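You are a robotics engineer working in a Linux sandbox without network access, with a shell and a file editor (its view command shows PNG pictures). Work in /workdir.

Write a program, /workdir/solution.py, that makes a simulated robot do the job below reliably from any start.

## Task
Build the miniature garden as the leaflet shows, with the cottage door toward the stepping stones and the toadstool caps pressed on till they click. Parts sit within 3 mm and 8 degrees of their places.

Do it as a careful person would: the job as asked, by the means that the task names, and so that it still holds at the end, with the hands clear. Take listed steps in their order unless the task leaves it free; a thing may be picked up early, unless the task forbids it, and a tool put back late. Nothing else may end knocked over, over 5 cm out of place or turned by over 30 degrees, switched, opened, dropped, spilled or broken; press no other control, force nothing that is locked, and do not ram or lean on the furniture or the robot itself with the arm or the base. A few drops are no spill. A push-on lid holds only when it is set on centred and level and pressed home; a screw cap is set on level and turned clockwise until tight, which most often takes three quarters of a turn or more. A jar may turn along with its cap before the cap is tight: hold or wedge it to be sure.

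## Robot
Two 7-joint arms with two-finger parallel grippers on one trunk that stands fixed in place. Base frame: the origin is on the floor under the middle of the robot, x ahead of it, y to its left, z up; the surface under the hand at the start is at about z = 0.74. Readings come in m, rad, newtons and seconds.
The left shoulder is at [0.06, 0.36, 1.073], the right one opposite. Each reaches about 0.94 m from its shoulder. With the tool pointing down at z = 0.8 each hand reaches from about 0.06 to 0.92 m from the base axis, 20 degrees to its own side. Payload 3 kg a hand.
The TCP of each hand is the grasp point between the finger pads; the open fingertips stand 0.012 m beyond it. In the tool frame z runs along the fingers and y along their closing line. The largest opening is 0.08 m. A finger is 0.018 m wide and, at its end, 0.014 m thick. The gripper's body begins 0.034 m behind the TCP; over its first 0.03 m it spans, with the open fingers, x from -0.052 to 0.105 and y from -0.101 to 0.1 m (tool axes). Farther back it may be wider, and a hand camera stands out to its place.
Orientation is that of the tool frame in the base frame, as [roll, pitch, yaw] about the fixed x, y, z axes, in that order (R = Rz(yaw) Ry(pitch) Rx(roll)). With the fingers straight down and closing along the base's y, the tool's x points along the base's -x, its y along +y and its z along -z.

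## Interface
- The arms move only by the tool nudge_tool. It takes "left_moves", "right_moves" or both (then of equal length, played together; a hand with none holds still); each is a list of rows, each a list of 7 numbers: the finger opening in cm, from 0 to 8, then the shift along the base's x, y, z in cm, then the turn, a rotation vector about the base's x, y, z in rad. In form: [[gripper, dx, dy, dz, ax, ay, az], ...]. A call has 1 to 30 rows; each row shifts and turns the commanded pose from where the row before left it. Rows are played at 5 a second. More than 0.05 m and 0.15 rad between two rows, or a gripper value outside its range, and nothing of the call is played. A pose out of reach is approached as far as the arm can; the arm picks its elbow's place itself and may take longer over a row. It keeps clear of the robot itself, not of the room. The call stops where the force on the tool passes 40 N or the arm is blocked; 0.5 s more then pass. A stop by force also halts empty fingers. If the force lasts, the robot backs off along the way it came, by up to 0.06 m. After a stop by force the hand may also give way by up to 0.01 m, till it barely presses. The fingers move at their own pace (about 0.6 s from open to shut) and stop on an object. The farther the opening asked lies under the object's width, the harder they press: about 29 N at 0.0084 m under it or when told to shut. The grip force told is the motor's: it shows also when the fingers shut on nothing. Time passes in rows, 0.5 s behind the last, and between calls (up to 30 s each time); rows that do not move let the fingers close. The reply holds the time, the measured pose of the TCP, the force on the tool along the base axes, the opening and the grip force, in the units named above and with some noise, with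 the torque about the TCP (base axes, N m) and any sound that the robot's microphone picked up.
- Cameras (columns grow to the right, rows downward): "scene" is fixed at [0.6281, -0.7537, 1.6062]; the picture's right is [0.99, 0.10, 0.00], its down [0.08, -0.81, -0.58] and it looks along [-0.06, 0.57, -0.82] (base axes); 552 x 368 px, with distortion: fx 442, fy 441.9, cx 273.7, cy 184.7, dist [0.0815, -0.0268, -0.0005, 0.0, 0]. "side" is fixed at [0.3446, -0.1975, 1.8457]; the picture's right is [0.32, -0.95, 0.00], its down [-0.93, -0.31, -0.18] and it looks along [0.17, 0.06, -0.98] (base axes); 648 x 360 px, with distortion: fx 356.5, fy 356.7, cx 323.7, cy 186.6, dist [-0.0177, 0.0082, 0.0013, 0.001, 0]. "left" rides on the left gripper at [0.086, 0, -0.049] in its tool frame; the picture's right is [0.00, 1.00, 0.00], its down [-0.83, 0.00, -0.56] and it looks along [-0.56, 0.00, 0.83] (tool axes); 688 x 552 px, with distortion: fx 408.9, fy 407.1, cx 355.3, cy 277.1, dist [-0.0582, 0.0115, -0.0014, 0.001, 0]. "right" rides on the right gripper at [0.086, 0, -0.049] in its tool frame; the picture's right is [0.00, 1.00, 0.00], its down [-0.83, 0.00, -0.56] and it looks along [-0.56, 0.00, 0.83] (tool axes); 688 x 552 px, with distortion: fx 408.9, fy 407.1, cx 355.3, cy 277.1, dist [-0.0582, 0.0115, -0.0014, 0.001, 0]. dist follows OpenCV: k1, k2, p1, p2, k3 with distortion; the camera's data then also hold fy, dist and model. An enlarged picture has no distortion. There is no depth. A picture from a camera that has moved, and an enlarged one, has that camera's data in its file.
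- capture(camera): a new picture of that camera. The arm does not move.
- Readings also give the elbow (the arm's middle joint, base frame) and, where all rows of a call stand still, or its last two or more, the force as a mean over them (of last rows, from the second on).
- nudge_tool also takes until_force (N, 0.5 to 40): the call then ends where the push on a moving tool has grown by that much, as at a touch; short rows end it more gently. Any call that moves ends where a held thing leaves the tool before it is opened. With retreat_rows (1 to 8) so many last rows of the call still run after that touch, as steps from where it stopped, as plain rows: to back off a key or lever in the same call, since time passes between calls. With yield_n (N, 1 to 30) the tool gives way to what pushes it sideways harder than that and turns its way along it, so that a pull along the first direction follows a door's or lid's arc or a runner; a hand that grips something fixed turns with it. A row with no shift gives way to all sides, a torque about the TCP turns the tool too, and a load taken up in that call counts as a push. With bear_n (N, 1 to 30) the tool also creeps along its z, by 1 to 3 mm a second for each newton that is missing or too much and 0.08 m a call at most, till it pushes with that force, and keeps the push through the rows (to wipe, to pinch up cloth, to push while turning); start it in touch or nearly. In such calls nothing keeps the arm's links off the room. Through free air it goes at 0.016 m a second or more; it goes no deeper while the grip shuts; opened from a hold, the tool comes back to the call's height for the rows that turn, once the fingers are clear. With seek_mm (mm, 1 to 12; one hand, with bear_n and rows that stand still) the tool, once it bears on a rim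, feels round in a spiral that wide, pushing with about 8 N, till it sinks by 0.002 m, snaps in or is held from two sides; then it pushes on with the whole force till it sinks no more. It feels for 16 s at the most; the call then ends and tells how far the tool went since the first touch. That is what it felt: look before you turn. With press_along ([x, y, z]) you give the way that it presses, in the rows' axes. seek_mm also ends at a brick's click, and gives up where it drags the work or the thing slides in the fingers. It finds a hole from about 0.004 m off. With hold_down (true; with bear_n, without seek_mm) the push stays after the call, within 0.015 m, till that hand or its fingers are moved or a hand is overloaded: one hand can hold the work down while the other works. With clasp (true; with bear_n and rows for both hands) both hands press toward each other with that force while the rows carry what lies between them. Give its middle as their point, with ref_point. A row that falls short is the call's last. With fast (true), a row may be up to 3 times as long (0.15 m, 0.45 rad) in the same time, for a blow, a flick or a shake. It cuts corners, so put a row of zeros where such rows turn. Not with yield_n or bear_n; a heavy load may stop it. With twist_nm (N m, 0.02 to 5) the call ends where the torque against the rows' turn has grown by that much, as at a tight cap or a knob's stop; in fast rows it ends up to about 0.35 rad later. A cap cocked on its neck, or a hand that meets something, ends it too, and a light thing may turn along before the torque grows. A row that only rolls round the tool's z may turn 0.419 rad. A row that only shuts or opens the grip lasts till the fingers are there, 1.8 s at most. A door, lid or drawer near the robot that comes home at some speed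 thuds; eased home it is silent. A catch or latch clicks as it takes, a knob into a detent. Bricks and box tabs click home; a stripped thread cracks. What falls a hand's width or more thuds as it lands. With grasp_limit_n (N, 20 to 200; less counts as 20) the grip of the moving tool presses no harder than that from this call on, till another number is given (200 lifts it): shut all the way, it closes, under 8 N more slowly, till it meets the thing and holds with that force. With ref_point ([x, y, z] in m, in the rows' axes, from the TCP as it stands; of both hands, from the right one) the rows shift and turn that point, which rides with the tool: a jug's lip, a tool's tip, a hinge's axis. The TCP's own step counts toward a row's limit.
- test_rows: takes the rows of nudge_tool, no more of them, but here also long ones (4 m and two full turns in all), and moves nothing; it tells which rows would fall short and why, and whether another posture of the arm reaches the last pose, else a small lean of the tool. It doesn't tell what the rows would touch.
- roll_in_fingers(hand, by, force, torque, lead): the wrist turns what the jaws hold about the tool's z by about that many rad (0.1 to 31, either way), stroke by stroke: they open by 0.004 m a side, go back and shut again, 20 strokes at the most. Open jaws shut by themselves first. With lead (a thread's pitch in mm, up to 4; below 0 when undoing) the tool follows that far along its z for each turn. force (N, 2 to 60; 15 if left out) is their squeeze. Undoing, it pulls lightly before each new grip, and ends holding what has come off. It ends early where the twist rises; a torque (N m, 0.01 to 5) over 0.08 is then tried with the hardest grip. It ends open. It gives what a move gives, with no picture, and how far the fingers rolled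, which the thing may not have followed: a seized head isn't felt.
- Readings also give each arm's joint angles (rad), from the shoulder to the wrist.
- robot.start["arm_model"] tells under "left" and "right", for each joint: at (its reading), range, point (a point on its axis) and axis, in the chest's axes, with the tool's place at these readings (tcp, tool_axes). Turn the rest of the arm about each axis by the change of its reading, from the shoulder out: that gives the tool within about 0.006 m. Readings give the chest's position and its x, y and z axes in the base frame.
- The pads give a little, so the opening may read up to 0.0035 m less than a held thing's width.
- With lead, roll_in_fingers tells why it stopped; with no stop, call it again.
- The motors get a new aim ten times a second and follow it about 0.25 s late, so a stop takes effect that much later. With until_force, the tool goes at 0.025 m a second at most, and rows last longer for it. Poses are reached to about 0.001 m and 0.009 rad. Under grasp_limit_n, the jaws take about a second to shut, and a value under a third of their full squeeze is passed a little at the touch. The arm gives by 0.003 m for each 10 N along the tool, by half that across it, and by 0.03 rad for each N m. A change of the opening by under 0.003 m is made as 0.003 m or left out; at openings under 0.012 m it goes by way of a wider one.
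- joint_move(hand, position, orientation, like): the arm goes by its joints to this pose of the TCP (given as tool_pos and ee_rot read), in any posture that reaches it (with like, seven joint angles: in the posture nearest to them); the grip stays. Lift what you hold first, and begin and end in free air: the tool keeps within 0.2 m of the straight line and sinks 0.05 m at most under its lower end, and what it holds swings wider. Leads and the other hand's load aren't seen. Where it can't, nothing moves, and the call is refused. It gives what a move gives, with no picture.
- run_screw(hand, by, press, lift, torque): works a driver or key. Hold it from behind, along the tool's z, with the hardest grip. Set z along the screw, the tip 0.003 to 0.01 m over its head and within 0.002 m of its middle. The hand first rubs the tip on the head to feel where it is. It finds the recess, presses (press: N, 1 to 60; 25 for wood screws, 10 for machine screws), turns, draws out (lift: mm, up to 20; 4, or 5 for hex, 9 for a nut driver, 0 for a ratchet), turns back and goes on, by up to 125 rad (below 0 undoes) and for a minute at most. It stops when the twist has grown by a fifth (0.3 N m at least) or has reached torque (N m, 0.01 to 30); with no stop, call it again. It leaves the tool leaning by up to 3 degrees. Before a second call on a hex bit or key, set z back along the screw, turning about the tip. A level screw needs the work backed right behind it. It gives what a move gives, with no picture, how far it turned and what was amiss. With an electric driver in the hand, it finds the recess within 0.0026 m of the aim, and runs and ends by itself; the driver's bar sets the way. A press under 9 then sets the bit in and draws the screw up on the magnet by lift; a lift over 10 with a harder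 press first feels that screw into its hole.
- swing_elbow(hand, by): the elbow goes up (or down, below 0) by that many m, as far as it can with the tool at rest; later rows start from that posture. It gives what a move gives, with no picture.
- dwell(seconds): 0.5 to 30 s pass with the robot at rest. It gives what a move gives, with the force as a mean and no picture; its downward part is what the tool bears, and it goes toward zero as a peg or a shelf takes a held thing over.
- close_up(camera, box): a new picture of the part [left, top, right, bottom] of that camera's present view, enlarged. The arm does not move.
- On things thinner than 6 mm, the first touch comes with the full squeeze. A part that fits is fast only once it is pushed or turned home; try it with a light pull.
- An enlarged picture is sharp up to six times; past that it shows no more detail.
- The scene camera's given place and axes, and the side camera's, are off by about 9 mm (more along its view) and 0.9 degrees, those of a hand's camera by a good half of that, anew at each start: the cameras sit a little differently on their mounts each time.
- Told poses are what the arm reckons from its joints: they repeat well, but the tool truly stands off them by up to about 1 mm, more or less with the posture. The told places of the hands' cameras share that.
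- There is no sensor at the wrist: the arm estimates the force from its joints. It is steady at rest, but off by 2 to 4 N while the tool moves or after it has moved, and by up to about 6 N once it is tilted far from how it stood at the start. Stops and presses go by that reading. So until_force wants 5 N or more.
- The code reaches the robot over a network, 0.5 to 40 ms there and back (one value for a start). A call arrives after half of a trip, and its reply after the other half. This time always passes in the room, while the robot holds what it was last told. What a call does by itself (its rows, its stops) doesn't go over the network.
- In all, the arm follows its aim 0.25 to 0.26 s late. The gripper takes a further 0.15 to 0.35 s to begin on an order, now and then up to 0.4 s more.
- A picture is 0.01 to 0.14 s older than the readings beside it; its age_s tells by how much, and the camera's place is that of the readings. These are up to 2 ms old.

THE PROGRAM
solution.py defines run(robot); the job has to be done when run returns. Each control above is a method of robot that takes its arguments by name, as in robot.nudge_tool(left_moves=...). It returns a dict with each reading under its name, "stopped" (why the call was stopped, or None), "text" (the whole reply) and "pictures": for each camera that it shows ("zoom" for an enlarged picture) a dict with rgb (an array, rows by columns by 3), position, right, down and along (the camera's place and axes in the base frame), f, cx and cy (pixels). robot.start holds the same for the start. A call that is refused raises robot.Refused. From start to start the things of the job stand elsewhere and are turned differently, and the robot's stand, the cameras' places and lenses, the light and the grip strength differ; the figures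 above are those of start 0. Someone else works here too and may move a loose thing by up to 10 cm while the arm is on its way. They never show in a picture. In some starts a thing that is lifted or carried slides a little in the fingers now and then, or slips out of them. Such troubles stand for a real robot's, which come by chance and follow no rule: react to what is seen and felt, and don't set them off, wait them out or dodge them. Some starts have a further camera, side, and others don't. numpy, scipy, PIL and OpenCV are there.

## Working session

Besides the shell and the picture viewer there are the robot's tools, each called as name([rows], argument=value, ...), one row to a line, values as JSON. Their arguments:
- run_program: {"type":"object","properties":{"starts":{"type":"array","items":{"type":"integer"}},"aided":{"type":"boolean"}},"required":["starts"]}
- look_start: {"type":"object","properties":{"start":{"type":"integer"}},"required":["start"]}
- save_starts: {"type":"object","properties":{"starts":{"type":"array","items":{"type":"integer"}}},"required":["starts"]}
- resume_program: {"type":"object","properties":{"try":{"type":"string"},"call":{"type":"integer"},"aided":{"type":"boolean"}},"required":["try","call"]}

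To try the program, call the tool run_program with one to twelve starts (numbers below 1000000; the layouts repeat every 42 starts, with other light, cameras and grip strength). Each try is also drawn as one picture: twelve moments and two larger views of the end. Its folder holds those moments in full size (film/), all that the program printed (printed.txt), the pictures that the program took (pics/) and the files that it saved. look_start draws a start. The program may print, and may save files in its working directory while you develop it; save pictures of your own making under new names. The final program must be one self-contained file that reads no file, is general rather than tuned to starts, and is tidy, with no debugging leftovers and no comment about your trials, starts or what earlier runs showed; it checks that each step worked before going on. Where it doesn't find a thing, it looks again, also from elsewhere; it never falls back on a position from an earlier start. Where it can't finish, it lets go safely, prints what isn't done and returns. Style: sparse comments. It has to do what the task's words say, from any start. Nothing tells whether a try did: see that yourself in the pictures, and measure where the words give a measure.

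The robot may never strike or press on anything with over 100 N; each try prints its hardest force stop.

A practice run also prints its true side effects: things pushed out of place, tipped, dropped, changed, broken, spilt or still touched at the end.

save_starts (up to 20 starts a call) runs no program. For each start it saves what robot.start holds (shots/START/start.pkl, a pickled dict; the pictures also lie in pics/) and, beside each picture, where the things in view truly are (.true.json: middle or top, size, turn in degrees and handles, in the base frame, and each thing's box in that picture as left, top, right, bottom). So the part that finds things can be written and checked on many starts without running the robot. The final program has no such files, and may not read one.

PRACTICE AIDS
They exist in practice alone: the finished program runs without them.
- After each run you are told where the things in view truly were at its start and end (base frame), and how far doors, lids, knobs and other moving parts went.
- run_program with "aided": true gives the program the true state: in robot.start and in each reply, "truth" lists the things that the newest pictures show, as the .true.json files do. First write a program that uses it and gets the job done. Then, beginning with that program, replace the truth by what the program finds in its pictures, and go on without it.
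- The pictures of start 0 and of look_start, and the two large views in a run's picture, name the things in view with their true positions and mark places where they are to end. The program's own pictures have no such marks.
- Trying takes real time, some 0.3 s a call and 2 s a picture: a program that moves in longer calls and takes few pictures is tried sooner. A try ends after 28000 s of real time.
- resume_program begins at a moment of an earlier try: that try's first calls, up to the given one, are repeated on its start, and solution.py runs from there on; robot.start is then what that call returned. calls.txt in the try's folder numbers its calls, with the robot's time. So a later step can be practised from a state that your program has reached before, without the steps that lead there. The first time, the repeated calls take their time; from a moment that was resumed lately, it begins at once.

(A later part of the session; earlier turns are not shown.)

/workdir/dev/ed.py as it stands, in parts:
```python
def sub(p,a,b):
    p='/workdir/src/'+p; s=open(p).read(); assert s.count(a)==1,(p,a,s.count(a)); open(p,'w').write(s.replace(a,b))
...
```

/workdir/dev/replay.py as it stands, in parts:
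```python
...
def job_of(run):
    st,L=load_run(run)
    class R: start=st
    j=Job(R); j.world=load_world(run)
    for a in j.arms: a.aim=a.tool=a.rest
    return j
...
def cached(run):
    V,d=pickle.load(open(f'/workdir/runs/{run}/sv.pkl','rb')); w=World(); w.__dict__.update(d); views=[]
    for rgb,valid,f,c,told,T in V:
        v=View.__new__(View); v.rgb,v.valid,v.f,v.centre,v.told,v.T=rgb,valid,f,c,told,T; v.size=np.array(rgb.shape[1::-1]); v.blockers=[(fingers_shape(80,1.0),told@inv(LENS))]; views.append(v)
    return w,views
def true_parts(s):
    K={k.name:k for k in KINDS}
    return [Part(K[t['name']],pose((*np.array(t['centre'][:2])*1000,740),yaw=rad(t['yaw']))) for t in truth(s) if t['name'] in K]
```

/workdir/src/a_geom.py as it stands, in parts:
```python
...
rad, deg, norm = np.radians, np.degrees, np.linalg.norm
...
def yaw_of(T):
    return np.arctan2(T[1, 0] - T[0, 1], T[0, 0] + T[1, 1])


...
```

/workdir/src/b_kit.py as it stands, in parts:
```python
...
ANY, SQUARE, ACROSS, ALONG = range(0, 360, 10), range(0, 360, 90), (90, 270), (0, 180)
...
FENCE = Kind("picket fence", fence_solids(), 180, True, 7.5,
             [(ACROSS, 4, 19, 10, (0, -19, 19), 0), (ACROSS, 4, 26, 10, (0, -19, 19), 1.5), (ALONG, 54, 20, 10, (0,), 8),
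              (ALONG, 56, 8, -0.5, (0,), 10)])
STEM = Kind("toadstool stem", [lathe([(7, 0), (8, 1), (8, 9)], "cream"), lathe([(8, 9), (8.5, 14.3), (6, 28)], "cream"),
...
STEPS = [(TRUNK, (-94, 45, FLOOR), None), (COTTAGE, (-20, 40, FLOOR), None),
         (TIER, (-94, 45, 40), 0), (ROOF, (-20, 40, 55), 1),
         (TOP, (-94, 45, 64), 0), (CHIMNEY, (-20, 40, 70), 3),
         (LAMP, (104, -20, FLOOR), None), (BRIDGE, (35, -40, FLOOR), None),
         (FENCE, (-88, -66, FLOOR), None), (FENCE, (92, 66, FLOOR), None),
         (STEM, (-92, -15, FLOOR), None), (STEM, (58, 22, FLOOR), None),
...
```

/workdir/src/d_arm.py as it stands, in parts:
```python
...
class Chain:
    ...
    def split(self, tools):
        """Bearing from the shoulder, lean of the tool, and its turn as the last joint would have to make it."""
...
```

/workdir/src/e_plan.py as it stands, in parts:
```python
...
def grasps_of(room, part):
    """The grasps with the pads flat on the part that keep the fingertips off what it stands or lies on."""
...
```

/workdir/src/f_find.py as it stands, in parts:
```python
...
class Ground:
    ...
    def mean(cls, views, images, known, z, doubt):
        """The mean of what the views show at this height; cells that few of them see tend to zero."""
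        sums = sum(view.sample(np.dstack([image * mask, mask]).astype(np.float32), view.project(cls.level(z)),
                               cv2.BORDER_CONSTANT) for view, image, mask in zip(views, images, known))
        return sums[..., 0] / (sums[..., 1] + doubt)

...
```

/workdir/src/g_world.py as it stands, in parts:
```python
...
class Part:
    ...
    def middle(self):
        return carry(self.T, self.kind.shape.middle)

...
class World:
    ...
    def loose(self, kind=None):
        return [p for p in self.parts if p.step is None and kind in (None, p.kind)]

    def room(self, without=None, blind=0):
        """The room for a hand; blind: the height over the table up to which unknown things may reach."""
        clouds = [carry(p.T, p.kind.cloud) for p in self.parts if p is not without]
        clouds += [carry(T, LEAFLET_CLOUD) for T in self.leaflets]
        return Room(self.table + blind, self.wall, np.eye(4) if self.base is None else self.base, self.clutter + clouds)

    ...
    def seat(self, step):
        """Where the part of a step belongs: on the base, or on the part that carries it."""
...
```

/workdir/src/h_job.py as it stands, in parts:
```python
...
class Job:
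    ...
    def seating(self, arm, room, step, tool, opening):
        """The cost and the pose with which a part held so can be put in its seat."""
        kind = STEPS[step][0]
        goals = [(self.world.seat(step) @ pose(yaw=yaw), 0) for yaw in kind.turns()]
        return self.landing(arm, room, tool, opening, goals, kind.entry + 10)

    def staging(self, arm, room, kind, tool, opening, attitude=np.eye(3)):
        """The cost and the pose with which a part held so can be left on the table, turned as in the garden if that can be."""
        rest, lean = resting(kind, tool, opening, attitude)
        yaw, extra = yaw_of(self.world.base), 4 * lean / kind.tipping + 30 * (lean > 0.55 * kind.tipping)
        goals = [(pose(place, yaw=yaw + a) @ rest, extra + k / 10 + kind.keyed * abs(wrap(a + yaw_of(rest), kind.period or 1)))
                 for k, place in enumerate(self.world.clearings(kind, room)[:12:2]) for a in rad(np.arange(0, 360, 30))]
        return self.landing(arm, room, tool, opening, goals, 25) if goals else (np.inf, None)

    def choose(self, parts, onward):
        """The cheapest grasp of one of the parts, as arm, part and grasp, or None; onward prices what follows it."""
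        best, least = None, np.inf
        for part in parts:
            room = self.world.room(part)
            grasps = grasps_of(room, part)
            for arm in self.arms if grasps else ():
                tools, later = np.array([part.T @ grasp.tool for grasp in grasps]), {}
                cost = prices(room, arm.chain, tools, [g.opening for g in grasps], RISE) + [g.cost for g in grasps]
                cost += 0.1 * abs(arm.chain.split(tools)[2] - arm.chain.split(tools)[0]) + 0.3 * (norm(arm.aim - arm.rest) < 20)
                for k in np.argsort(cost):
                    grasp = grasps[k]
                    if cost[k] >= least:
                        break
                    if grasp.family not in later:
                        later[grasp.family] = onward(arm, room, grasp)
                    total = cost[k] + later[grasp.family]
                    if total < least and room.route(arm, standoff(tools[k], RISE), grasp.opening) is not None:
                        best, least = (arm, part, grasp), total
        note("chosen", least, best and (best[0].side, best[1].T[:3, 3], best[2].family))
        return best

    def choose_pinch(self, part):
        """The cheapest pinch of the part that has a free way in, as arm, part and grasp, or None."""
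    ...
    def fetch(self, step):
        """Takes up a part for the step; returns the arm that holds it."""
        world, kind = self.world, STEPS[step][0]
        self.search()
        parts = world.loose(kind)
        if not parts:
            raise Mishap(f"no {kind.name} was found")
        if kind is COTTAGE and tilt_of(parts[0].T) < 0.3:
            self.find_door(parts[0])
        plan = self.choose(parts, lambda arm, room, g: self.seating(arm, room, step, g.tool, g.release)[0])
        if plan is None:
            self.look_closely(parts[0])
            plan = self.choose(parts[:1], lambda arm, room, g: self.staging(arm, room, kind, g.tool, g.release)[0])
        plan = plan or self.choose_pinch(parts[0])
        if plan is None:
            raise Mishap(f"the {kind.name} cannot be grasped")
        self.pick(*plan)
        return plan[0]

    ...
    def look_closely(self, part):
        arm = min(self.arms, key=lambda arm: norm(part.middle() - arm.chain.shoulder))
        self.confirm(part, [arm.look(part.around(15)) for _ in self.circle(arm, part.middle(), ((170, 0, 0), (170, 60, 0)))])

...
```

```bash
cd /workdir; cat dev/shim.py dev/build.py dev/rec.py dev/replay.py dev/ed.py dev/t_hard4.py; ls shots | head -50
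```

```text
# ---------------------------------------------------------------- development only
import time as _time, pickle as _pickle, traceback as _tb
np.set_printoptions(precision=2, suppress=True, linewidth=200)
_LOG, _N, _F = [], [0], []


def note(*words, views=(), part=None, edges=None, world=None):
    if not _F:
        _F.append(open("notes.txt", "w"))
    print(_N[0], *[round(float(w), 2) if isinstance(w, (float, np.floating)) else w for w in words], file=_F[0], flush=True)
    if world is not None:
        _pickle.dump({**vars(world), "parts": [(p.kind.name, p.T, p.step) for p in world.parts]}, open("world.pkl", "wb"))
    for v in views[-1:]:
        fn, T = (part[0].edges, part[1]) if part else edges
        im = v.rgb.copy()
        pts = carry(T, fn(carry(inv(T), v.eye))[0])
        for q in v.project(pts[v.unhidden(pts)]):
            cv2.circle(im, (int(np.clip(q[0], -99, 999) * 8), int(np.clip(q[1], -99, 999) * 8)), 7, (255, 0, 255), -1, cv2.LINE_AA, 3)
        cv2.imwrite("dbg_%03d_%s.jpg" % (_N[0], str(words[0])), im[::-1, ::-1, ::-1])


class _Rec:
    def __init__(self, robot):
        self._r, self.start, self.Refused = robot, robot.start, robot.Refused

    def __getattr__(self, name):
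        def call(**k):
            _N[0] += 1
            r = getattr(self._r, name)(**k)
            _LOG.append((name, k, {**r, "pictures": {c: {**p, "rgb": None} for c, p in r.get("pictures", {}).items()}}))
            return r
        return call


def _verdict(rec):
    th = rec.capture(camera="scene")["truth"]
    th = th["things"] if isinstance(th, dict) else th
    P = lambda t: pose((t["centre"][0] * 1000, t["centre"][1] * 1000, t["foot_top_z"][0] * 1000), yaw=rad(t["yaw"]))
    base, bad, worst = [P(t) for t in th if t["name"] == "garden base"][0], [], np.zeros(3)
    for kind, seat, _ in STEPS:
        c = [(inv(base @ pose(seat)) @ P(t), t["tilt"]) for t in th if t["name"] == kind.name]
        if not c:
            bad.append(kind.name + " unseen")
            continue
        o, tilt = min(c, key=lambda o: norm(o[0][:3, 3]))
        e = np.array([norm(o[:2, 3]), abs(o[2, 3]), max(tilt, abs(deg(wrap(yaw_of(o), kind.period))) if kind.keyed else 0)])
        if (e > (3, 3, 8)).any():
            bad.append(f"{kind.name} {e.round()}")
        else:
            worst = np.maximum(worst, e)
    print("VERDICT", bad[:3] or "ok", len(bad), worst)


_run = run


def run(robot):
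    t = _time.time()
    try:
        rec = _Rec(robot)
        _run(rec)
        if "truth" in robot.start:
            _verdict(rec)
    except Exception:
        print(_tb.format_exc()[-700:])
    finally:
        print("real time", round(_time.time() - t), "cpu", round(_time.process_time()))
        _pickle.dump((robot.start, _LOG), open("log.pkl", "wb"))
import sys,glob,re,ast
src=''.join(open(f).read() for f in sorted(glob.glob('/workdir/src/*.py')))
if 'final' in sys.argv:
    lines=src.split('\n'); drop=set()
    for n in ast.walk(ast.parse(src)):
        if isinstance(n,ast.Expr) and isinstance(n.value,ast.Call) and getattr(n.value.func,'id','')=='note': drop|=set(range(n.lineno-1,n.end_lineno))
    src='\n'.join(l for i,l in enumerate(lines) if i not in drop)
else:
    src+=open('/workdir/dev/shim.py').read()
    for f in sys.argv[1:]: src+=open(f).read()
compile(src,'solution.py','exec')
open('/workdir/solution.py','w').write(src); print(len(src.split('\n')),'lines')
import pickle,glob,os,numpy as np,cv2
from PIL import Image
from util import montage,truth,start
class Lazy(dict):
    def __getitem__(s,k):
        if k=='rgb': return np.array(Image.open(dict.__getitem__(s,'path')).convert('RGB'))
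        return dict.__getitem__(s,k)
def load_run(d):
    d=d if d.startswith('/') else '/workdir/runs/'+d
    st,L=pickle.load(open(d+'/log.pkl','rb'))
    files=[f for f in sorted(glob.glob(d+'/pics/*.png'),key=lambda f:int(os.path.basename(f).split('_')[0])) if not os.path.basename(f).startswith('000')]
    k=0
    for n,a,r in L:
        for c in list(r['pictures']):
            assert files[k].endswith(c+'.png'),(files[k],c)
            r['pictures'][c]=Lazy(r['pictures'][c],path=files[k]); k+=1
    return st,L
def pic(L,n): return list(L[n-1][2]['pictures'].values())[0]
im=lambda p:np.array(Image.open(p if p.startswith('/') else '/workdir/runs/'+p).convert('RGB'))
def src(g,names='a b c d e f g'):
    for n in names.split():
        for f in sorted(glob.glob(f'/workdir/src/{n}_*.py')): exec(compile(open(f).read(),f,'exec'),g)
    g.setdefault('note',lambda *a,**k:None); np.set_printoptions(precision=2,suppress=True,linewidth=200)
# offline replay of a recorded survey
from rec import *
src(globals(),'a b c d e f g h')
import sys,time
def load_world(run):
    d=pickle.load(open(f'/workdir/runs/{run}/world.pkl','rb')); w=World(); K={k.name:k for k in KINDS}
    w.__dict__.update(d); w.parts=[Part(K[n],T) for n,T,s in d['parts']]
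    if not isinstance(w.clutter,list): w.clutter=[]
    if w.mat.shape!=Ground.XY.shape[:2]: w.mat=np.pad(w.mat,((0,0),(0,Ground.XY.shape[1]-w.mat.shape[1])))
    return w
def job_of(run):
    st,L=load_run(run)
    class R: start=st
    j=Job(R); j.world=load_world(run)
    for a in j.arms: a.aim=a.tool=a.rest
    return j
def resurvey(run,verbose=False):
    st,L=load_run(run); V={'right':[],'left':[]}
    for n,a,r in L:
        if n=='capture' and len(V[a['camera']])<9: V[a['camera']].append(r['pictures'][a['camera']])
        if len(V['left'])==9: break
    class R: start=st
    j=Job(R)
    def mk(arm,p):
        v=View(p); v.tool=v.told@inv(LENS); v.blockers=[(fingers_shape(80,5),v.tool)]; return v
    j.overlook=lambda arm,*a: [mk(arm,V[arm.side].pop(0)) for _ in range(4)]
    j.watch=lambda arm,*a: [mk(arm,V[arm.side].pop(0))] if V[arm.side] else []
    j.survey(); return j
if __name__=='__main__':
    for run in sys.argv[1:]:
        def note(*w,**k):
            if w[0] in('calibrated','leaflet'): print(*[round(float(x),2) if isinstance(x,(float,np.floating)) else x for x in w],end=' | ')
        t=time.time(); j=resurvey(run); w=j.world; s=int(run.split('start')[1])
        miss=[(t_['name'],t_['centre'][:2]) for t_ in truth(s) if any(t_['name']==k.name for k in KINDS) and not any(p.kind.name==t_['name'] and norm(p.T[:2,3]-np.array(t_['centre'][:2])*1000)<4 for p in w.parts)]
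        print('\n  =>',run,len(w.parts),miss,[len(c) for c in w.clutter],round(time.time()-t))
        pickle.dump({**vars(w),"parts":[(p.kind.name,p.T,p.step) for p in w.parts]},open(f'/workdir/runs/{run}/world.pkl','wb'))
def cached(run):
    V,d=pickle.load(open(f'/workdir/runs/{run}/sv.pkl','rb')); w=World(); w.__dict__.update(d); views=[]
    for rgb,valid,f,c,told,T in V:
        v=View.__new__(View); v.rgb,v.valid,v.f,v.centre,v.told,v.T=rgb,valid,f,c,told,T; v.size=np.array(rgb.shape[1::-1]); v.blockers=[(fingers_shape(80,1.0),told@inv(LENS))]; views.append(v)
    return w,views
def true_parts(s):
    K={k.name:k for k in KINDS}
    return [Part(K[t['name']],pose((*np.array(t['centre'][:2])*1000,740),yaw=rad(t['yaw']))) for t in truth(s) if t['name'] in K]
def sub(p,a,b):
    p='/workdir/src/'+p; s=open(p).read(); assert s.count(a)==1,(p,a,s.count(a)); open(p,'w').write(s.replace(a,b))
def cut(p,a,b,new):
    p='/workdir/src/'+p; s=open(p).read(); i=s.index(a); j=s.index(b,i) if b else len(s); open(p,'w').write(s[:i]+new+s[j:])
from replay import *
rng=np.random.default_rng(0)
j=job_of('012_start1'); w=j.world
p=min(w.parts,key=lambda p:norm(p.T[:2,3]-(950,-371))); w.clutter=w.clutter[:0]; print(p.T[:3,3],w.leaflets[0][:3,3],deg(yaw_of(w.leaflets[0])))
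arm=j.arms[0]; room=w.room(p)
def ev(X):
    G=[]
    for d,pitch,r,shift,off,h in X:
        R=hand_rot(rad(d),rad(pitch),rad(r)); G.append(p.T@pose(turn(UP*rad(d))@(shift,0,h)-PAD_AHEAD*R[:,2]+off*R[:,1],R))
    G=np.array(G); free,gap,slack=room.judge(arm.chain,G,np.minimum(27+2*abs(X[:,4]),80))
    return G,free,gap,slack
for name,lo,hi in (('up',(160,25,0,-6,-28,12),(215,60,0,6,28,20)),('up+roll',(160,25,-15,-6,-28,12),(215,60,15,6,28,30)),('down',(-20,-45,0,-6,-28,12),(35,-25,0,6,28,34)),('down+roll',(-20,-45,-15,-6,-28,12),(35,-25,15,6,28,34))):
  for mode in ('at','back'):
    X=rng.uniform(lo,hi,(1500,6))
    for it in range(5):
        G,free,gap,slack=ev(X); f=np.minimum(free,(gap-1)*5)
        if mode=='back':
            ok=np.nonzero(f>0)[0]
            for k in (25,50,90) if len(ok) else (): f[ok]=np.minimum(f[ok],room.judge(arm.chain,[shifted(G[i],-k*G[i][:3,2]) for i in ok],80)[0])
        o=np.argsort(-f)[:20]; b=o[0]; res=(name,mode,X[b].round(),f[b].round(1),slack[b].round(2))
        X=np.clip(np.vstack([X[o]]+[X[o]+rng.normal(size=(20,6))*np.subtract(hi,lo)*.1/(it+1) for _ in range(15)]),lo,hi)
    print(*res)
0
1
10
11
12
13
14
15
16
17
18
19
2
3
4
5
6
7
8
9
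```

```bash
cd /workdir/dev; cat > t_plan.py <<'E'
from replay import *
def note(*w,**k):
    if w[0] in('pinch',): print('   ',*w)
def prep(run):
    j=job_of(run); s=int(run.split('start')[1]); w0=j.world
    w,_=cached(run); j.world=w; w.parts=true_parts(s); w.clutter=[c for c in w0.clutter if all(norm(c[:,:2]-p.middle()[:2],axis=1).mean()>p.kind.span+15 for p in w.parts)]
    return j,w
if __name__=='__main__':
  for run in sys.argv[1:]:
    j,w=prep(run); out=[]; t0=time.time(); print(run,[len(c) for c in w.clutter],w.wall)
    for step,(kind,_,_) in enumerate(STEPS):
        t=time.time(); parts=w.loose(kind); how='D'
        plan=j.choose(parts,lambda arm,room,g:j.seating(arm,room,step,g.tool,g.release)[0])
        if plan is None:
            how='S'; plan=j.choose(parts[:1],lambda arm,room,g:j.staging(arm,room,kind,g.tool,g.release)[0])
        if plan is None:
            how='P'; plan=j.choose_pinch(parts[0])
        p=plan[1] if plan else parts[0]
        if how!='D' or abs(plan[2].family[2])>20 or time.time()-t>10: print('  ',step,kind.name,how if plan else 'NONE',p.T[:2,3].round(),plan and (plan[0].side,plan[2].family),round(time.time()-t,1))
        p.T=w.seat(step); p.step=step
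    print('  total',round(time.time()-t0))
E
ls ../runs/*/sv.pkl | wc -l
(python3 t_plan.py 012_start0 012_start1 012_start3 012_start5 012_start6 012_start7 011_start2 > /tmp/p1.txt 2>&1 &
python3 t_plan.py 012_start12 012_start14 012_start15 012_start16 012_start17 012_start18 011_start13 > /tmp/p2.txt 2>&1 ; wait); cat /tmp/p1.txt /tmp/p2.txt
```

```text
14
012_start0 [1212, 3838, 463, 83, 441, 593, 200, 125, 865, 86, 128, 132, 228] 1010.0
   8 picket fence P [ 909. -340.] ('right', None) 9.9
  total 25
012_start1 [1174, 4834, 262, 63, 353, 621, 189, 77, 822, 74, 79, 130, 213] 1010.0
   8 picket fence D [ 583. -564.] ('right', (4, 19, 50, 19, 90)) 1.3
   11 toadstool stem NONE [ 950. -371.] None 3.7
  total 12
012_start3 [] 1061.0
   8 picket fence D [ 407. -286.] ('right', (4, 19, 50, 19, 90)) 1.6
  total 9
012_start5 [] 1061.0
   8 picket fence D [ 553. -297.] ('right', (4, 19, 50, 19, 90)) 2.0
  total 10
012_start6 [1222, 3989, 569, 81, 435, 625, 215, 110, 869, 75, 127, 130, 234] 1010.0
   8 picket fence S [ 817. -502.] ('right', (4, 19, 0, 0, 90)) 1.7
   13 toadstool cap D [ 905. -319.] ('right', (32, 10.5, 40, 0, 0)) 0.3
  total 9
012_start7 [997, 326, 3067, 62, 465, 830, 267, 111, 956, 121, 215, 231, 429] 1061.0
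   1 cottage P [938. 273.] ('left', None) 3.3
   8 picket fence S [ 737. -394.] ('right', (4, 19, 0, 0, 90)) 1.5
   11 toadstool stem P [ 928. -299.] ('right', None) 5.9
  total 17
011_start2 [] 1010.0
   8 picket fence S [ 702. -371.] ('right', (4, 19, 0, 0, 90)) 3.1
  total 14
012_start12 [1457, 334, 1315, 99, 504, 948, 310, 131, 1165, 228, 260, 299, 552] 1112.0
   1 cottage P [936. 355.] ('left', None) 4.1
   8 picket fence S [ 590. -312.] ('right', (4, 19, 0, 0, 90)) 1.5
   9 picket fence D [ 947. -318.] ('right', (4, 19, 40, 19, 90)) 0.4
  total 14
012_start14 [1302, 1889, 514, 80, 482, 883, 250, 118, 1098, 117, 130, 148, 394, 440] 1010.0
   8 picket fence D [ 492. -172.] ('left', (4, 19, 50, 19, 90)) 3.0
  total 12
012_start15 [1277, 511, 2038, 65, 486, 862, 257, 173, 1117, 119, 133, 160, 363, 208] 1010.0
   7 footbridge S [ 871. -247.] ('right', (26, 21, -20, 0, 90)) 0.3
   8 picket fence D [395.   1.] ('right', (4, 19, 50, 19, 90)) 2.2
  total 10
012_start16 [] 1061.0
   8 picket fence D [ 554. -319.] ('left', (4, 26, 40, 19, 90)) 1.7
   9 picket fence D [724. -93.] ('right', (4, 19, 40, 19, 90)) 0.4
  total 11
012_start17 [] 1013.0
   8 picket fence D [ 703. -273.] ('right', (4, 19, 50, 19, 90)) 1.5
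  total 9
012_start18 [968, 337, 3888, 82, 460, 749, 214, 126, 913, 77, 210, 256, 230, 1376] 1061.0
   7 footbridge S [ 804. -159.] ('right', (66, 9, 0, 0, 0)) 0.4
   8 picket fence S [707. -65.] ('right', (4, 19, 0, 0, 90)) 1.7
  total 10
011_start13 [] 1013.0
   8 picket fence D [689. -21.] ('left', (4, 26, 40, 19, 90)) 1.7
   9 picket fence D [ 680. -277.] ('right', (4, 19, 40, 19, 90)) 0.7
  total 10
```

```bash
cd /workdir; for r in 012_start3 012_start5 012_start17 011_start2 011_start13; do grep -A3 "STEP 8" runs/$r/notes.txt | cut -c1-200; done; grep -n "FENCE = " -A3 /tmp/src_012/b_kit.py; cd dev; cat > t_f8.py <<'E'
from t_plan import *
for run in ['012_start3','012_start6','011_start2','012_start18']:
    j,w=prep(run)
    for step in range(8):
        p=w.loose(STEPS[step][0])[0]; p.T=w.seat(step); p.step=step
    print(run,w.base[:2,3].round(),deg(yaw_of(w.base)).round())
    p=w.loose(FENCE)[0]; room=w.room(p); fam={}
    for g in grasps_of(room,p):
        if g.family not in fam:
            fam[g.family]=[j.seating(a,room,8,g.tool,g.release)[0]+g.cost for a in j.arms]
    for f,c in sorted(fam.items(),key=lambda x:min(x[1]))[:10]: print('  ',f,np.round(c,1))
E
python3 t_f8.py
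```

```text
181 STEP 8 picket fence
181 chosen 6.12 ('right', array([ 406.86, -285.57,  739.82]), (54, 0, 0, 0))
183 refit picket fence [ 407.01 -285.86  739.9 ] [ 0.15 -0.28  0.08] [-0.   -0.    0.26] 0.98
186 grip 53.4 54 [-1.1 -0.1 -0.7] [-0.18  0.95  0.44]
178 STEP 8 picket fence
178 chosen 5.36 ('right', array([ 469.32, -241.78,  739.7 ]), (54, 0, 0, 0))
180 refit picket fence [ 468.79 -241.64  739.65] [-0.53  0.14 -0.06] [ 0.   -0.    0.46] 0.93
183 grip 53.6 54 [ 2.1 -0.6  0.4] [-0.97  0.86  0.48]
174 STEP 8 picket fence
174 chosen 5.31 ('right', array([ 702.78, -274.04,  739.91]), (54, 0, 0, 0))
176 refit picket fence [ 703.14 -273.56  740.04] [0.37 0.48 0.12] [-0.    0.   -0.23] 0.97
179 grip 53.6 54 [-1.   1.3 -1.3] [ 0.1   0.12 -0.19]
188 STEP 8 picket fence
188 chosen 5.98 ('right', array([448.34, -59.89, 740.39]), (54, 0, 0, 0))
190 refit picket fence [448.07 -59.7  740.11] [-0.27  0.19 -0.29] [ 0. -0. -0.] 0.96
193 grip 53.5 54 [0.3 0.7 0.6] [ 0.25  0.71 -0.7 ]
189 STEP 8 picket fence
189 chosen 5.62 ('left', array([689.72, -21.31, 739.74]), (54, 0, 0, 0))
191 refit picket fence [689.57 -21.51 740.13] [-0.15 -0.2   0.39] [ 0.  -0.  -0.1] 0.97
194 grip 53.6 54 [ 2.8 -0.5  0.8] [-0.48  0.45  0.05]
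142:FENCE = Kind("picket fence", fence_solids(), 180, True, 7.5,
143-             [(ACROSS, 4, (26,), (0, -10, 10, -19, 19), 0), (ALONG, 54, (25,), (0,), 2)])
144-STEM = Kind("toadstool stem", [lathe([(7, 0), (8, 1), (8, 9)], "cream"), lathe([(8, 9), (8.5, 14.3), (6, 28)], "cream"),
145-                               lathe([(3, 28), (3, 33), (1.8, 34.8)], "cream")],
012_start3 [518. -80.] -2.0
   (4, 19, 50, 19, 90) [6.9 6.8]
   (4, 26, 50, 19, 90) [8.4 8.3]
   (4, 26, 40, 19, 90) [8.4 8.4]
   (4, 19, 40, 19, 90) [8.5 8.5]
   (4, 19, 60, 19, 90) [9.8 9.6]
   (4, 26, 60, 19, 90) [10.6 10.4]
   (4, 19, -60, 0, 90) [inf inf]
   (4, 19, -60, -19, 90) [inf inf]
   (4, 19, -50, 0, 90) [inf inf]
   (4, 19, -50, -19, 90) [inf inf]
012_start6 [649. -93.] -167.0
   (4, 19, -60, 0, 90) [inf inf]
   (4, 19, -60, -19, 90) [inf inf]
   (4, 19, -50, 0, 90) [inf inf]
   (4, 19, -50, -19, 90) [inf inf]
   (4, 19, -40, 0, 90) [inf inf]
   (4, 19, -40, -19, 90) [inf inf]
   (4, 19, -30, 0, 90) [inf inf]
   (4, 19, -30, -19, 90) [inf inf]
   (4, 19, -30, 19, 90) [inf inf]
   (4, 19, -20, 0, 90) [inf inf]
011_start2 [ 661. -160.] -174.0
   (4, 19, -60, 0, 90) [inf inf]
   (4, 19, -60, -19, 90) [inf inf]
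   (4, 19, -50, 0, 90) [inf inf]
   (4, 19, -50, -19, 90) [inf inf]
   (4, 19, -40, 0, 90) [inf inf]
   (4, 19, -40, -19, 90) [inf inf]
   (4, 19, -30, 0, 90) [inf inf]
   (4, 19, -30, -19, 90) [inf inf]
   (4, 19, -30, 19, 90) [inf inf]
   (4, 19, -20, 0, 90) [inf inf]
012_start18 [ 543. -128.] -95.0
   (4, 19, 50, 19, 90) [6.7 6.8]
   (4, 26, 50, 19, 90) [8.2 8.3]
   (4, 26, 40, 19, 90) [8.3 8.4]
   (4, 19, 40, 19, 90) [8.4 8.5]
   (4, 19, 60, 19, 90) [9.5 9.6]
   (4, 26, 60, 19, 90) [10.3 10.4]
   (4, 26, -40, -19, 90) [ inf 10.5]
   (4, 19, -60, 0, 90) [inf inf]
   (4, 19, -60, -19, 90) [inf inf]
   (4, 19, -50, 0, 90) [inf inf]
```

```bash
cd /workdir; grep -E "STEP|chosen|grip|held|MISHAP|stopped" runs/012_start16/notes.txt | cut -c1-170 | head -90
```

```text
38 STEP 0 fir trunk
38 chosen 0.01 ('left', array([627.57, 181.39, 739.57]), (8, 0, 0, 0))
43 grip 7.3 8 [-0.4 -0.4  1. ] [-0.14 -0.24  0.17]
45 held [-0.22 -0.11 -0.21] [ 0.02 -0.58  0.  ] tilt 0.64 0.94
48 held [ 0.07 -0.05 -0.11] [ 0.06 -0.16 -0.  ] tilt 0.09 0.91
54 STEP 1 cottage
56 chosen 1.93 ('left', array([689.09, 351.58, 739.04]), (48, 20, 0, 180))
61 grip 47.9 48 [-0.3 -0.3  0.4] [ 0.36  0.08 -0.05]
63 held [-0.26  0.21  0.14] [-0.08 -0.32  0.11] tilt 0.36 0.94
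66 held [-0.09  0.03  0.02] [-0.02 -0.07  0.05] tilt 0.04 0.95
68 stopped touch 8 [-0.5  0.6  1.7] 47.9
72 STEP 2 lower fir tier
72 chosen 0.02 ('left', array([805.96, 295.27, 739.67]), (52, 0, 0, 0))
77 grip 50.4 52 [0.  0.5 1.7] [ 0.25 -0.48 -0.19]
79 held [ 0.33 -0.3   0.29] [-0.08  1.28  0.28] tilt 1.32 0.79
83 held [-0.27  0.03  0.17] [-0.13 -0.67 -0.78] tilt 0.77 0.74
85 stopped touch 23 [ 0.1 -0.6  1.2] 50.4
89 STEP 3 cottage roof
89 chosen 1.83 ('left', array([779.8 ,  53.71, 739.26]), (54, 0, 0, 0))
94 grip 53.9 54 [-0.8 -1.1  3. ] [0.87 0.68 0.77]
96 held [-0.73  0.15 -0.31] [-0.   -0.43 -0.12] tilt 0.43 0.92
100 held [-0.1   0.03  0.03] [ 0.02 -0.1   0.01] tilt 0.16 0.92
102 stopped touch 8 [-1.  -0.4  0.7] 53.9
106 STEP 4 fir top
106 chosen 0.52 ('left', array([496.06, 177.72, 740.08]), (38, 0, 0, 0))
111 grip 36.7 38 [ 0.5 -0.9  1.2] [-0.59  0.03  0.08]
113 held [-0.53 -0.04  0.35] [-0.18  0.48  0.07] tilt 0.49 0.87
117 held [-0.14  0.08 -0.01] [-0.06 -0.23  0.01] tilt 0.19 0.92
123 STEP 5 chimney
123 chosen 0.15 ('left', array([604.52, 396.14, 739.44]), (14, 0, 0, 0))
128 grip 13.6 14 [-0.3 -0.7  0.7] [ 0.75 -0.13  0.28]
130 held [ 0.65 -0.58 -1.23] [ 0.24 -0.68 -0.14] tilt 0.75 0.89
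134 held [ 0.28 -0.01 -0.18] [ 0.01 -0.27  0.08] tilt 0.55 0.91
136 stopped touch 12 [-0.3 -0.5  1.2] 13.6
140 STEP 6 lamp post
140 chosen 0.08 ('left', array([705.7 , 212.5 , 739.38]), (13, 0, 0, 0))
145 grip 12.6 13 [-0.8 -1.4  0.9] [ 0.15 -0.02  0.01]
147 held [-0.77 -0.04  0.29] [ 0.33 -0.09 -0.01] tilt 0.35 0.91
150 held [-0.16 -0.05  0.1 ] [ 0.08 -0.03  0.02] tilt 0.4 0.91
152 stopped touch 8 [-0.4  0.4  2. ] 12.6
156 STEP 7 footbridge
156 chosen 0.89 ('right', array([ 785.12, -259.2 ,  740.13]), (26, -10, 0, 90))
162 grip 26.2 26 [ 0.3 -0.6 -0.1] [-0.14  0.83  0.7 ]
164 held [ 0.1   1.19 -0.55] [-0.44 -0.1   0.07] tilt 0.52 0.83
167 held [-0.44  0.02  0.5 ] [ 0.23 -0.2   0.05] tilt 0.35 0.9
169 stopped touch 8 [-0.9  0.2  1.6] 26.2
173 STEP 8 picket fence
173 chosen 6.5 ('right', array([ 553.38, -318.62,  739.52]), (54, 10, 0, 0))
178 grip 53.6 54 [ 0.3 -0.5 -0.8] [-0.43  0.35 -0.41]
180 held [ 0.09  0.86 -0.13] [-0.17  0.03  0.02] tilt 0.19 0.99
181 stopped stopped in row 10 (right hand): the held thing left the tool; the commanded pose is now the measured one [-0.8 -0.7 -0.9] 42.7
181 MISHAP the right arm was stopped: stopped in row 10 (right hand): the held thing left the tool; the commanded pose is now the measured one
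187 chosen 6.54 ('right', array([722.69, -92.66, 740.12]), (54, 10, 0, 0))
192 grip 53.6 54 [ 0.3 -0.8 -0.6] [ 0.71 -0.48 -0.41]
193 stopped stopped in row 12 (right hand): the held thing left the tool; the commanded pose is now the measured one [-1.1  0.3 -1.2] 0.0
193 MISHAP the right arm was stopped: stopped in row 12 (right hand): the held thing left the tool; the commanded pose is now the measured one
200 chosen inf None
200 chosen inf None
200 MISHAP the picket fence cannot be grasped
206 chosen inf None
206 chosen inf None
206 MISHAP the picket fence cannot be grasped
212 chosen inf None
212 chosen inf None
212 MISHAP the picket fence cannot be grasped
218 chosen inf None
218 chosen inf None
218 MISHAP the picket fence cannot be grasped
224 chosen inf None
224 chosen inf None
224 MISHAP the picket fence cannot be grasped
230 chosen inf None
230 chosen inf None
230 MISHAP the picket fence cannot be grasped
```

```bash
cd /workdir/dev; python3 - <<'E'
from ed import *
sub('b_kit.py','''(ACROSS, 4, 26, 10, (0, -19, 19), 1.5), (ALONG, 54, 20, 10, (0,), 8),
              (ALONG, 56, 8, -0.5, (0,), 10)])''','''(ACROSS, 4, 26, 10, (0, -19, 19), 1.5),
              (ALONG, 54, 20, 10, (0,), 5), (ALONG, 54, 25, 10, (0,), 7), (ALONG, 56, 8, -0.5, (0,), 10)])''')
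sub('h_job.py','''            self.look_closely(parts[0])
            plan = self.choose(parts[:1], lambda arm, room, g: self.staging(arm, room, kind, g.tool, g.release)[0])
        plan = plan or self.choose_pinch(parts[0])
''','''            for part in parts:
                self.look_closely(part)
            plan = self.choose(parts, lambda arm, room, g: self.staging(arm, room, kind, g.tool, g.release)[0])
        plan = plan or next(filter(None, map(self.choose_pinch, parts)), None)
''')
E
cat > t_c18.py <<'E'
from t_plan import *
j,w=prep('012_start18')
for c in w.clutter: print(len(c),c.min(0).round(),c.max(0).round())
for p in w.parts: print(p.kind.name,p.T[:2,3].round(),deg(yaw_of(p.T)).round())
print([ (T[:2,3].round(),deg(yaw_of(T)).round()) for T in w.leaflets],w.base[:2,3])
E
python3 t_c18.py; ls ../shots/18 ../shots/18/pics
```

```text
968 [564. 514. 748.] [618. 646. 868.]
337 [576. 439. 748.] [615. 490. 844.]
3888 [570. 607. 748.] [747. 802. 868.]
82 [600. 382. 748.] [624. 406. 780.]
460 [651. 457. 748.] [693. 523. 852.]
749 [651. 541. 748.] [696. 646. 868.]
214 [669. 382. 748.] [708. 421. 820.]
126 [717. 478. 748.] [756. 502. 812.]
913 [708. 523. 748.] [783. 643. 868.]
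77 [747. 424. 748.] [774. 448. 772.]
210 [759. 463. 748.] [825. 499. 868.]
256 [768. 502. 748.] [840. 553. 868.]
230 [807. 385. 748.] [858. 424. 820.]
1376 [879. 328. 748.] [1014.  493.  868.]
cottage [577.  57.] -49.0
footbridge [ 804. -159.] 96.0
picket fence [707. -65.] 168.0
picket fence [ 716. -129.] 62.0
fir trunk [742.  51.] -93.0
toadstool stem [714.   4.] -138.0
toadstool stem [756.  89.] -144.0
lamp post [774. 207.] -78.0
cottage roof [474. 188.] 81.0
chimney [543. 369.] 66.0
lower fir tier [635. 286.] 2.0
fir top [702. 153.] 77.0
toadstool cap [ 784. -263.] -6.0
toadstool cap [ 513. -306.] -41.0
[(array([868., -79.]), np.float64(-0.0)), (array([869., 811.]), np.float64(-1.0))] [ 542.55 -127.69]
../shots/18:
pics
start.pkl

../shots/18/pics:
000_left.json
000_left.png
000_left.true.json
000_right.json
000_right.png
000_right.true.json
000_scene.json
000_scene.png
000_scene.true.json
000_side.json
000_side.png
000_side.true.json
```

View /workdir/shots/18/pics/000_scene.png

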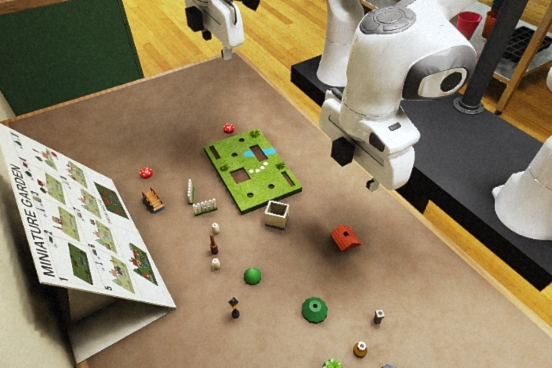

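```bash
cd /workdir; python3 dev/build.py
```

```text
1914 lines
```

run_program(starts=[7,16,18,1], aided=true)

```text
start 7: the program ran to its end; ended at 1392 s after 478 calls; force stops 0; side effects: none; picture: runs/013_start7/film.png
truly, at the start (base frame, m): garden base middle [0.559, -0.055, 0.752], turned 155.0 degrees; cottage middle [0.938, 0.273, 0.766], turned 167.0 degrees; footbridge middle [0.592, -0.26, 0.758], turned 134.0 degrees; picket fence middle [0.737, -0.394, 0.758], turned 123.0 degrees; picket fence middle [0.802, -0.32, 0.758], turned 128.0 degrees; fir trunk middle [0.721, 0.192, 0.774], turned -123.0 degrees; toadstool stem middle [0.928, -0.299, 0.757], turned 161.0 degrees; toadstool stem middle [0.829, -0.38, 0.757], turned -138.0 degrees; lamp post middle [0.654, 0.228, 0.773], turned -103.0 degrees; cottage roof middle [0.617, 0.329, 0.755], turned 85.0 degrees; chimney middle [0.562, 0.357, 0.759], turned 118.0 degrees; lower fir tier middle [0.511, 0.151, 0.752], turned -36.0 degrees; fir top middle [0.458, 0.277, 0.761], turned -110.0 degrees; toadstool cap middle [0.719, -0.468, 0.749], turned -108.0 degrees; toadstool cap middle [0.713, -0.227, 0.749], turned 123.0 degrees; spout middle [0.61, 0.445, 0.754], turned -90.0 degrees
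truly, at the end (base frame, m): garden base middle [0.559, -0.055, 0.752], turned 155.0 degrees; cottage middle [0.938, 0.273, 0.766], turned 167.0 degrees; footbridge middle [0.592, -0.26, 0.758], turned 134.0 degrees; picket fence middle [0.737, -0.394, 0.758], turned 123.0 degrees; picket fence middle [0.802, -0.32, 0.758], turned 128.0 degrees; fir trunk middle [0.625, -0.136, 0.784], turned -157.0 degrees; toadstool stem middle [0.928, -0.299, 0.757], turned 161.0 degrees; toadstool stem middle [0.829, -0.38, 0.757], turned -138.0 degrees; lamp post middle [0.654, 0.228, 0.773], turned -103.0 degrees; cottage roof middle [0.617, 0.329, 0.755], turned 85.0 degrees; chimney middle [0.562, 0.357, 0.759], turned 118.0 degrees; lower fir tier middle [0.511, 0.151, 0.752], turned -36.0 degrees; fir top middle [0.458, 0.277, 0.761], turned -110.0 degrees; toadstool cap middle [0.719, -0.468, 0.749], turned -108.0 degrees; toadstool cap middle [0.713, -0.227, 0.749], turned 123.0 degrees; plant cup middle [0.685, 0.452, 0.773], turned -90.0 degrees
Step 2: the cottage's door was not seen.
Step 2: the cottage's door was not seen.
Step 2: the cottage's door was not seen.
Step 2: the cottage's door was not seen.
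Step 2: the cottage's door was not seen.
Step 2: the cottage's door was not seen.
Step 2: the cottage's door was not seen.
Step 2: the cottage's door was not seen.
Step 2: the cottage's door was not seen.
Step 2: the cottage's door was not seen.
Step 2: the cottage's door was not seen.
Step 2: the cottage's door was not seen.
Step 2: the cottage's door was not seen.
Step 2: the cottage's door was not seen.
Not done: cottage, lower fir tier, cottage roof, fir top, chimney, lamp post, footbridge, picket fence, picket fence, toadstool stem, toadstool stem, toadstool cap, toadstool cap
VERDICT ['cottage [531.  10.  12.]', 'lower fir tier [308.  40.   0.]', 'cottage roof [432.  55.  70.]'] 13 [0.52 0.   0.  ]
real time 2646 cpu 1099

start 16: the program ran to its end; ended at 924 s after 456 calls; force stops 0; side effects: none; picture: runs/013_start16/film.png
truly, at the start (base frame, m): garden base middle [0.536, 0.016, 0.752], turned -170.0 degrees; cottage middle [0.69, 0.351, 0.766], turned 116.0 degrees; footbridge middle [0.785, -0.259, 0.758], turned 1.0 degrees; picket fence middle [0.724, -0.093, 0.758], turned 59.0 degrees; picket fence middle [0.554, -0.319, 0.758], turned 125.0 degrees; fir trunk middle [0.628, 0.181, 0.774], turned -79.0 degrees; toadstool stem middle [0.49, -0.186, 0.757], turned 34.0 degrees; toadstool stem middle [0.614, -0.163, 0.757], turned 57.0 degrees; lamp post middle [0.706, 0.212, 0.773], turned -110.0 degrees; cottage roof middle [0.78, 0.054, 0.755], turned 126.0 degrees; chimney middle [0.605, 0.395, 0.759], turned -139.0 degrees; lower fir tier middle [0.806, 0.295, 0.752], turned -103.0 degrees; fir top middle [0.497, 0.177, 0.761], turned 50.0 degrees; toadstool cap middle [0.562, -0.148, 0.749], turned 3.0 degrees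; toadstool cap middle [0.81, -0.04, 0.749], turned -79.0 degrees; spout middle [0.61, 0.445, 0.754], turned -90.0 degrees
truly, at the end (base frame, m): garden base middle [0.536, 0.016, 0.752], turned -170.0 degrees; cottage middle [0.563, -0.019, 0.776], turned -170.0 degrees; footbridge middle [0.494, 0.05, 0.768], turned 10.0 degrees; picket fence middle [0.457, -0.065, 0.768], turned 11.0 degrees; picket fence middle [0.61, 0.098, 0.768], turned 11.0 degrees; fir trunk middle [0.637, -0.011, 0.784], turned -88.0 degrees; toadstool stem middle [0.623, 0.048, 0.767], turned 80.0 degrees; toadstool stem middle [0.482, -0.016, 0.767], turned 62.0 degrees; lamp post middle [0.43, 0.018, 0.783], turned -169.0 degrees; cottage roof middle [0.563, -0.019, 0.81], turned 10.0 degrees; chimney middle [0.564, -0.018, 0.829], turned 10.0 degrees; lower fir tier middle [0.636, -0.011, 0.792], turned -139.0 degrees; fir top middle [0.636, -0.011, 0.825], turned 51.0 degrees; toadstool cap middle [0.48, 0.158, 0.749], turned 28.0 degrees; toadstool cap middle [0.81, -0.04, 0.749], turned -79.0 degrees; plant cup middle [0.685, 0.452, 0.773], turned -90.0 degrees
Step 3: the left arm was stopped: stopped in row 6 (left hand): the held thing left the tool; the commanded pose is now the measured one.
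Step 10: the right arm was stopped: fell short.
Step 13: the base is not where it was.
Step 13: the base is not where it was.
Step 13: the base is not where it was.
Step 13: the base is not where it was.
Step 13: the base is not where it was.
Step 13: the base is not where it was.
Step 13: the base is not where it was.
Step 13: the base is not where it was.
Step 13: the base is not where it was.
Step 13: the base is not where it was.
Step 13: the base is not where it was.
Step 13: the base is not where it was.
Step 13: the base is not where it was.
Step 13: the base is not where it was.
Not done: toadstool cap, toadstool cap
VERDICT ['toadstool cap [182.  38.   0.]', 'toadstool cap [174.  38.   0.]'] 2 [2.35 0.   1.  ]
real time 1829 cpu 136

start 18: the program ran to its end; ended at 712 s after 340 calls; force stops 0; side effects: none; picture: runs/013_start18/film.png
truly, at the start (base frame, m): garden base middle [0.542, -0.128, 0.752], turned -95.0 degrees; cottage middle [0.577, 0.057, 0.766], turned -49.0 degrees; footbridge middle [0.804, -0.159, 0.758], turned 96.0 degrees; picket fence middle [0.707, -0.065, 0.758], turned 168.0 degrees; picket fence middle [0.716, -0.129, 0.758], turned 62.0 degrees; fir trunk middle [0.742, 0.051, 0.774], turned -93.0 degrees; toadstool stem middle [0.714, 0.004, 0.757], turned -138.0 degrees; toadstool stem middle [0.756, 0.089, 0.757], turned -144.0 degrees; lamp post middle [0.774, 0.207, 0.773], turned -78.0 degrees; cottage roof middle [0.474, 0.188, 0.755], turned 81.0 degrees; chimney middle [0.543, 0.369, 0.759], turned 66.0 degrees; lower fir tier middle [0.635, 0.286, 0.752], turned 2.0 degrees; fir top middle [0.702, 0.153, 0.761], turned 77.0 degrees; toadstool cap middle [0.784, -0.263, 0.749],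 turned -6.0 degrees; toadstool cap middle [0.513, -0.306, 0.749], turned -41.0 degrees; spout middle [0.61, 0.395, 0.754], turned -90.0 degrees
truly, at the end (base frame, m): garden base middle [0.542, -0.128, 0.752], turned -95.0 degrees; cottage middle [0.584, -0.112, 0.776], turned -95.0 degrees; footbridge middle [0.499, -0.159, 0.768], turned 85.0 degrees; picket fence middle [0.599, -0.225, 0.768], turned 85.0 degrees; picket fence middle [0.485, -0.035, 0.768], turned 85.0 degrees; fir trunk middle [0.596, -0.039, 0.784], turned -105.0 degrees; toadstool stem middle [0.558, -0.188, 0.767], turned -173.0 degrees; toadstool stem middle [0.536, -0.034, 0.767], turned -169.0 degrees; lamp post middle [0.512, -0.229, 0.783], turned 175.0 degrees; cottage roof middle [0.585, -0.112, 0.81], turned -95.0 degrees; chimney middle [0.585, -0.112, 0.829], turned -95.0 degrees; lower fir tier middle [0.596, -0.039, 0.792], turned -75.0 degrees; fir top middle [0.595, -0.039, 0.825], turned 35.0 degrees; toadstool cap middle [0.536, -0.034, 0.788], turned -59.0 degrees; toadstool cap middle [0.558, -0.188, 0.788], turned -46.0 degrees; largest slate middle [0.59, 0.585, 0.745], turned -90.0 degrees
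Step 2: the left arm was stopped: stopped in row 25 (left hand): the held thing left the tool; the commanded pose is now the measured one.
The garden is built.
VERDICT ok 0 [1.48 0.   0.  ]
real time 1290 cpu 164

start 1: the program ran to its end; ended at 647 s after 336 calls; force stops 0; side effects: none; picture: runs/013_start1/film.png
truly, at the start (base frame, m): garden base middle [0.518, -0.123, 0.752], turned -8.0 degrees; cottage middle [0.542, 0.046, 0.766], turned -27.0 degrees; footbridge middle [0.763, -0.392, 0.758], turned 104.0 degrees; picket fence middle [0.678, -0.359, 0.758], turned -64.0 degrees; picket fence middle [0.583, -0.564, 0.758], turned -158.0 degrees; fir trunk middle [0.709, -0.003, 0.774], turned -112.0 degrees; toadstool stem middle [0.95, -0.371, 0.757], turned -146.0 degrees; toadstool stem middle [0.536, -0.366, 0.757], turned 120.0 degrees; lamp post middle [0.638, 0.09, 0.773], turned -78.0 degrees; cottage roof middle [0.452, 0.042, 0.755], turned -81.0 degrees; chimney middle [0.374, 0.122, 0.759], turned -167.0 degrees; lower fir tier middle [0.729, 0.224, 0.752], turned -41.0 degrees; fir top middle [0.629, 0.181, 0.761], turned 133.0 degrees; toadstool cap middle [0.466, -0.333, 0.749], turned -45.0 degrees; toadstool cap middle [0.647, -0.271, 0.749], turned -164.0 degrees; spout middle [0.56, 0.345, 0.754], turned -90.0 degrees
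truly, at the end (base frame, m): garden base middle [0.519, -0.123, 0.752], turned -8.0 degrees; cottage middle [0.505, -0.081, 0.776], turned -8.0 degrees; footbridge middle [0.548, -0.168, 0.768], turned 172.0 degrees; picket fence middle [0.619, -0.071, 0.768], turned -8.0 degrees; picket fence middle [0.423, -0.176, 0.768], turned -8.0 degrees; fir trunk middle [0.431, -0.066, 0.784], turned -135.0 degrees; toadstool stem middle [0.579, -0.109, 0.767], turned 20.0 degrees; toadstool stem middle [0.425, -0.125, 0.767], turned 167.0 degrees; lamp post middle [0.619, -0.158, 0.783], turned -98.0 degrees; cottage roof middle [0.505, -0.081, 0.81], turned -8.0 degrees; chimney middle [0.505, -0.081, 0.829], turned -97.0 degrees; lower fir tier middle [0.432, -0.066, 0.792], turned -97.0 degrees; fir top middle [0.431, -0.065, 0.825], turned 122.0 degrees; toadstool cap middle [0.425, -0.125, 0.788], turned -3.0 degrees; toadstool cap middle [0.579, -0.108, 0.789], turned -141.0 degrees; middle slate middle [0.623, 0.55, 0.745], turned -90.0 degrees
Step 12: the toadstool stem cannot be grasped.
Step 12: the toadstool stem cannot be grasped.
Step 12: the toadstool stem cannot be grasped.
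The garden is built.
VERDICT ok 0 [1.38 1.   1.  ]
real time 1134 cpu 110
```

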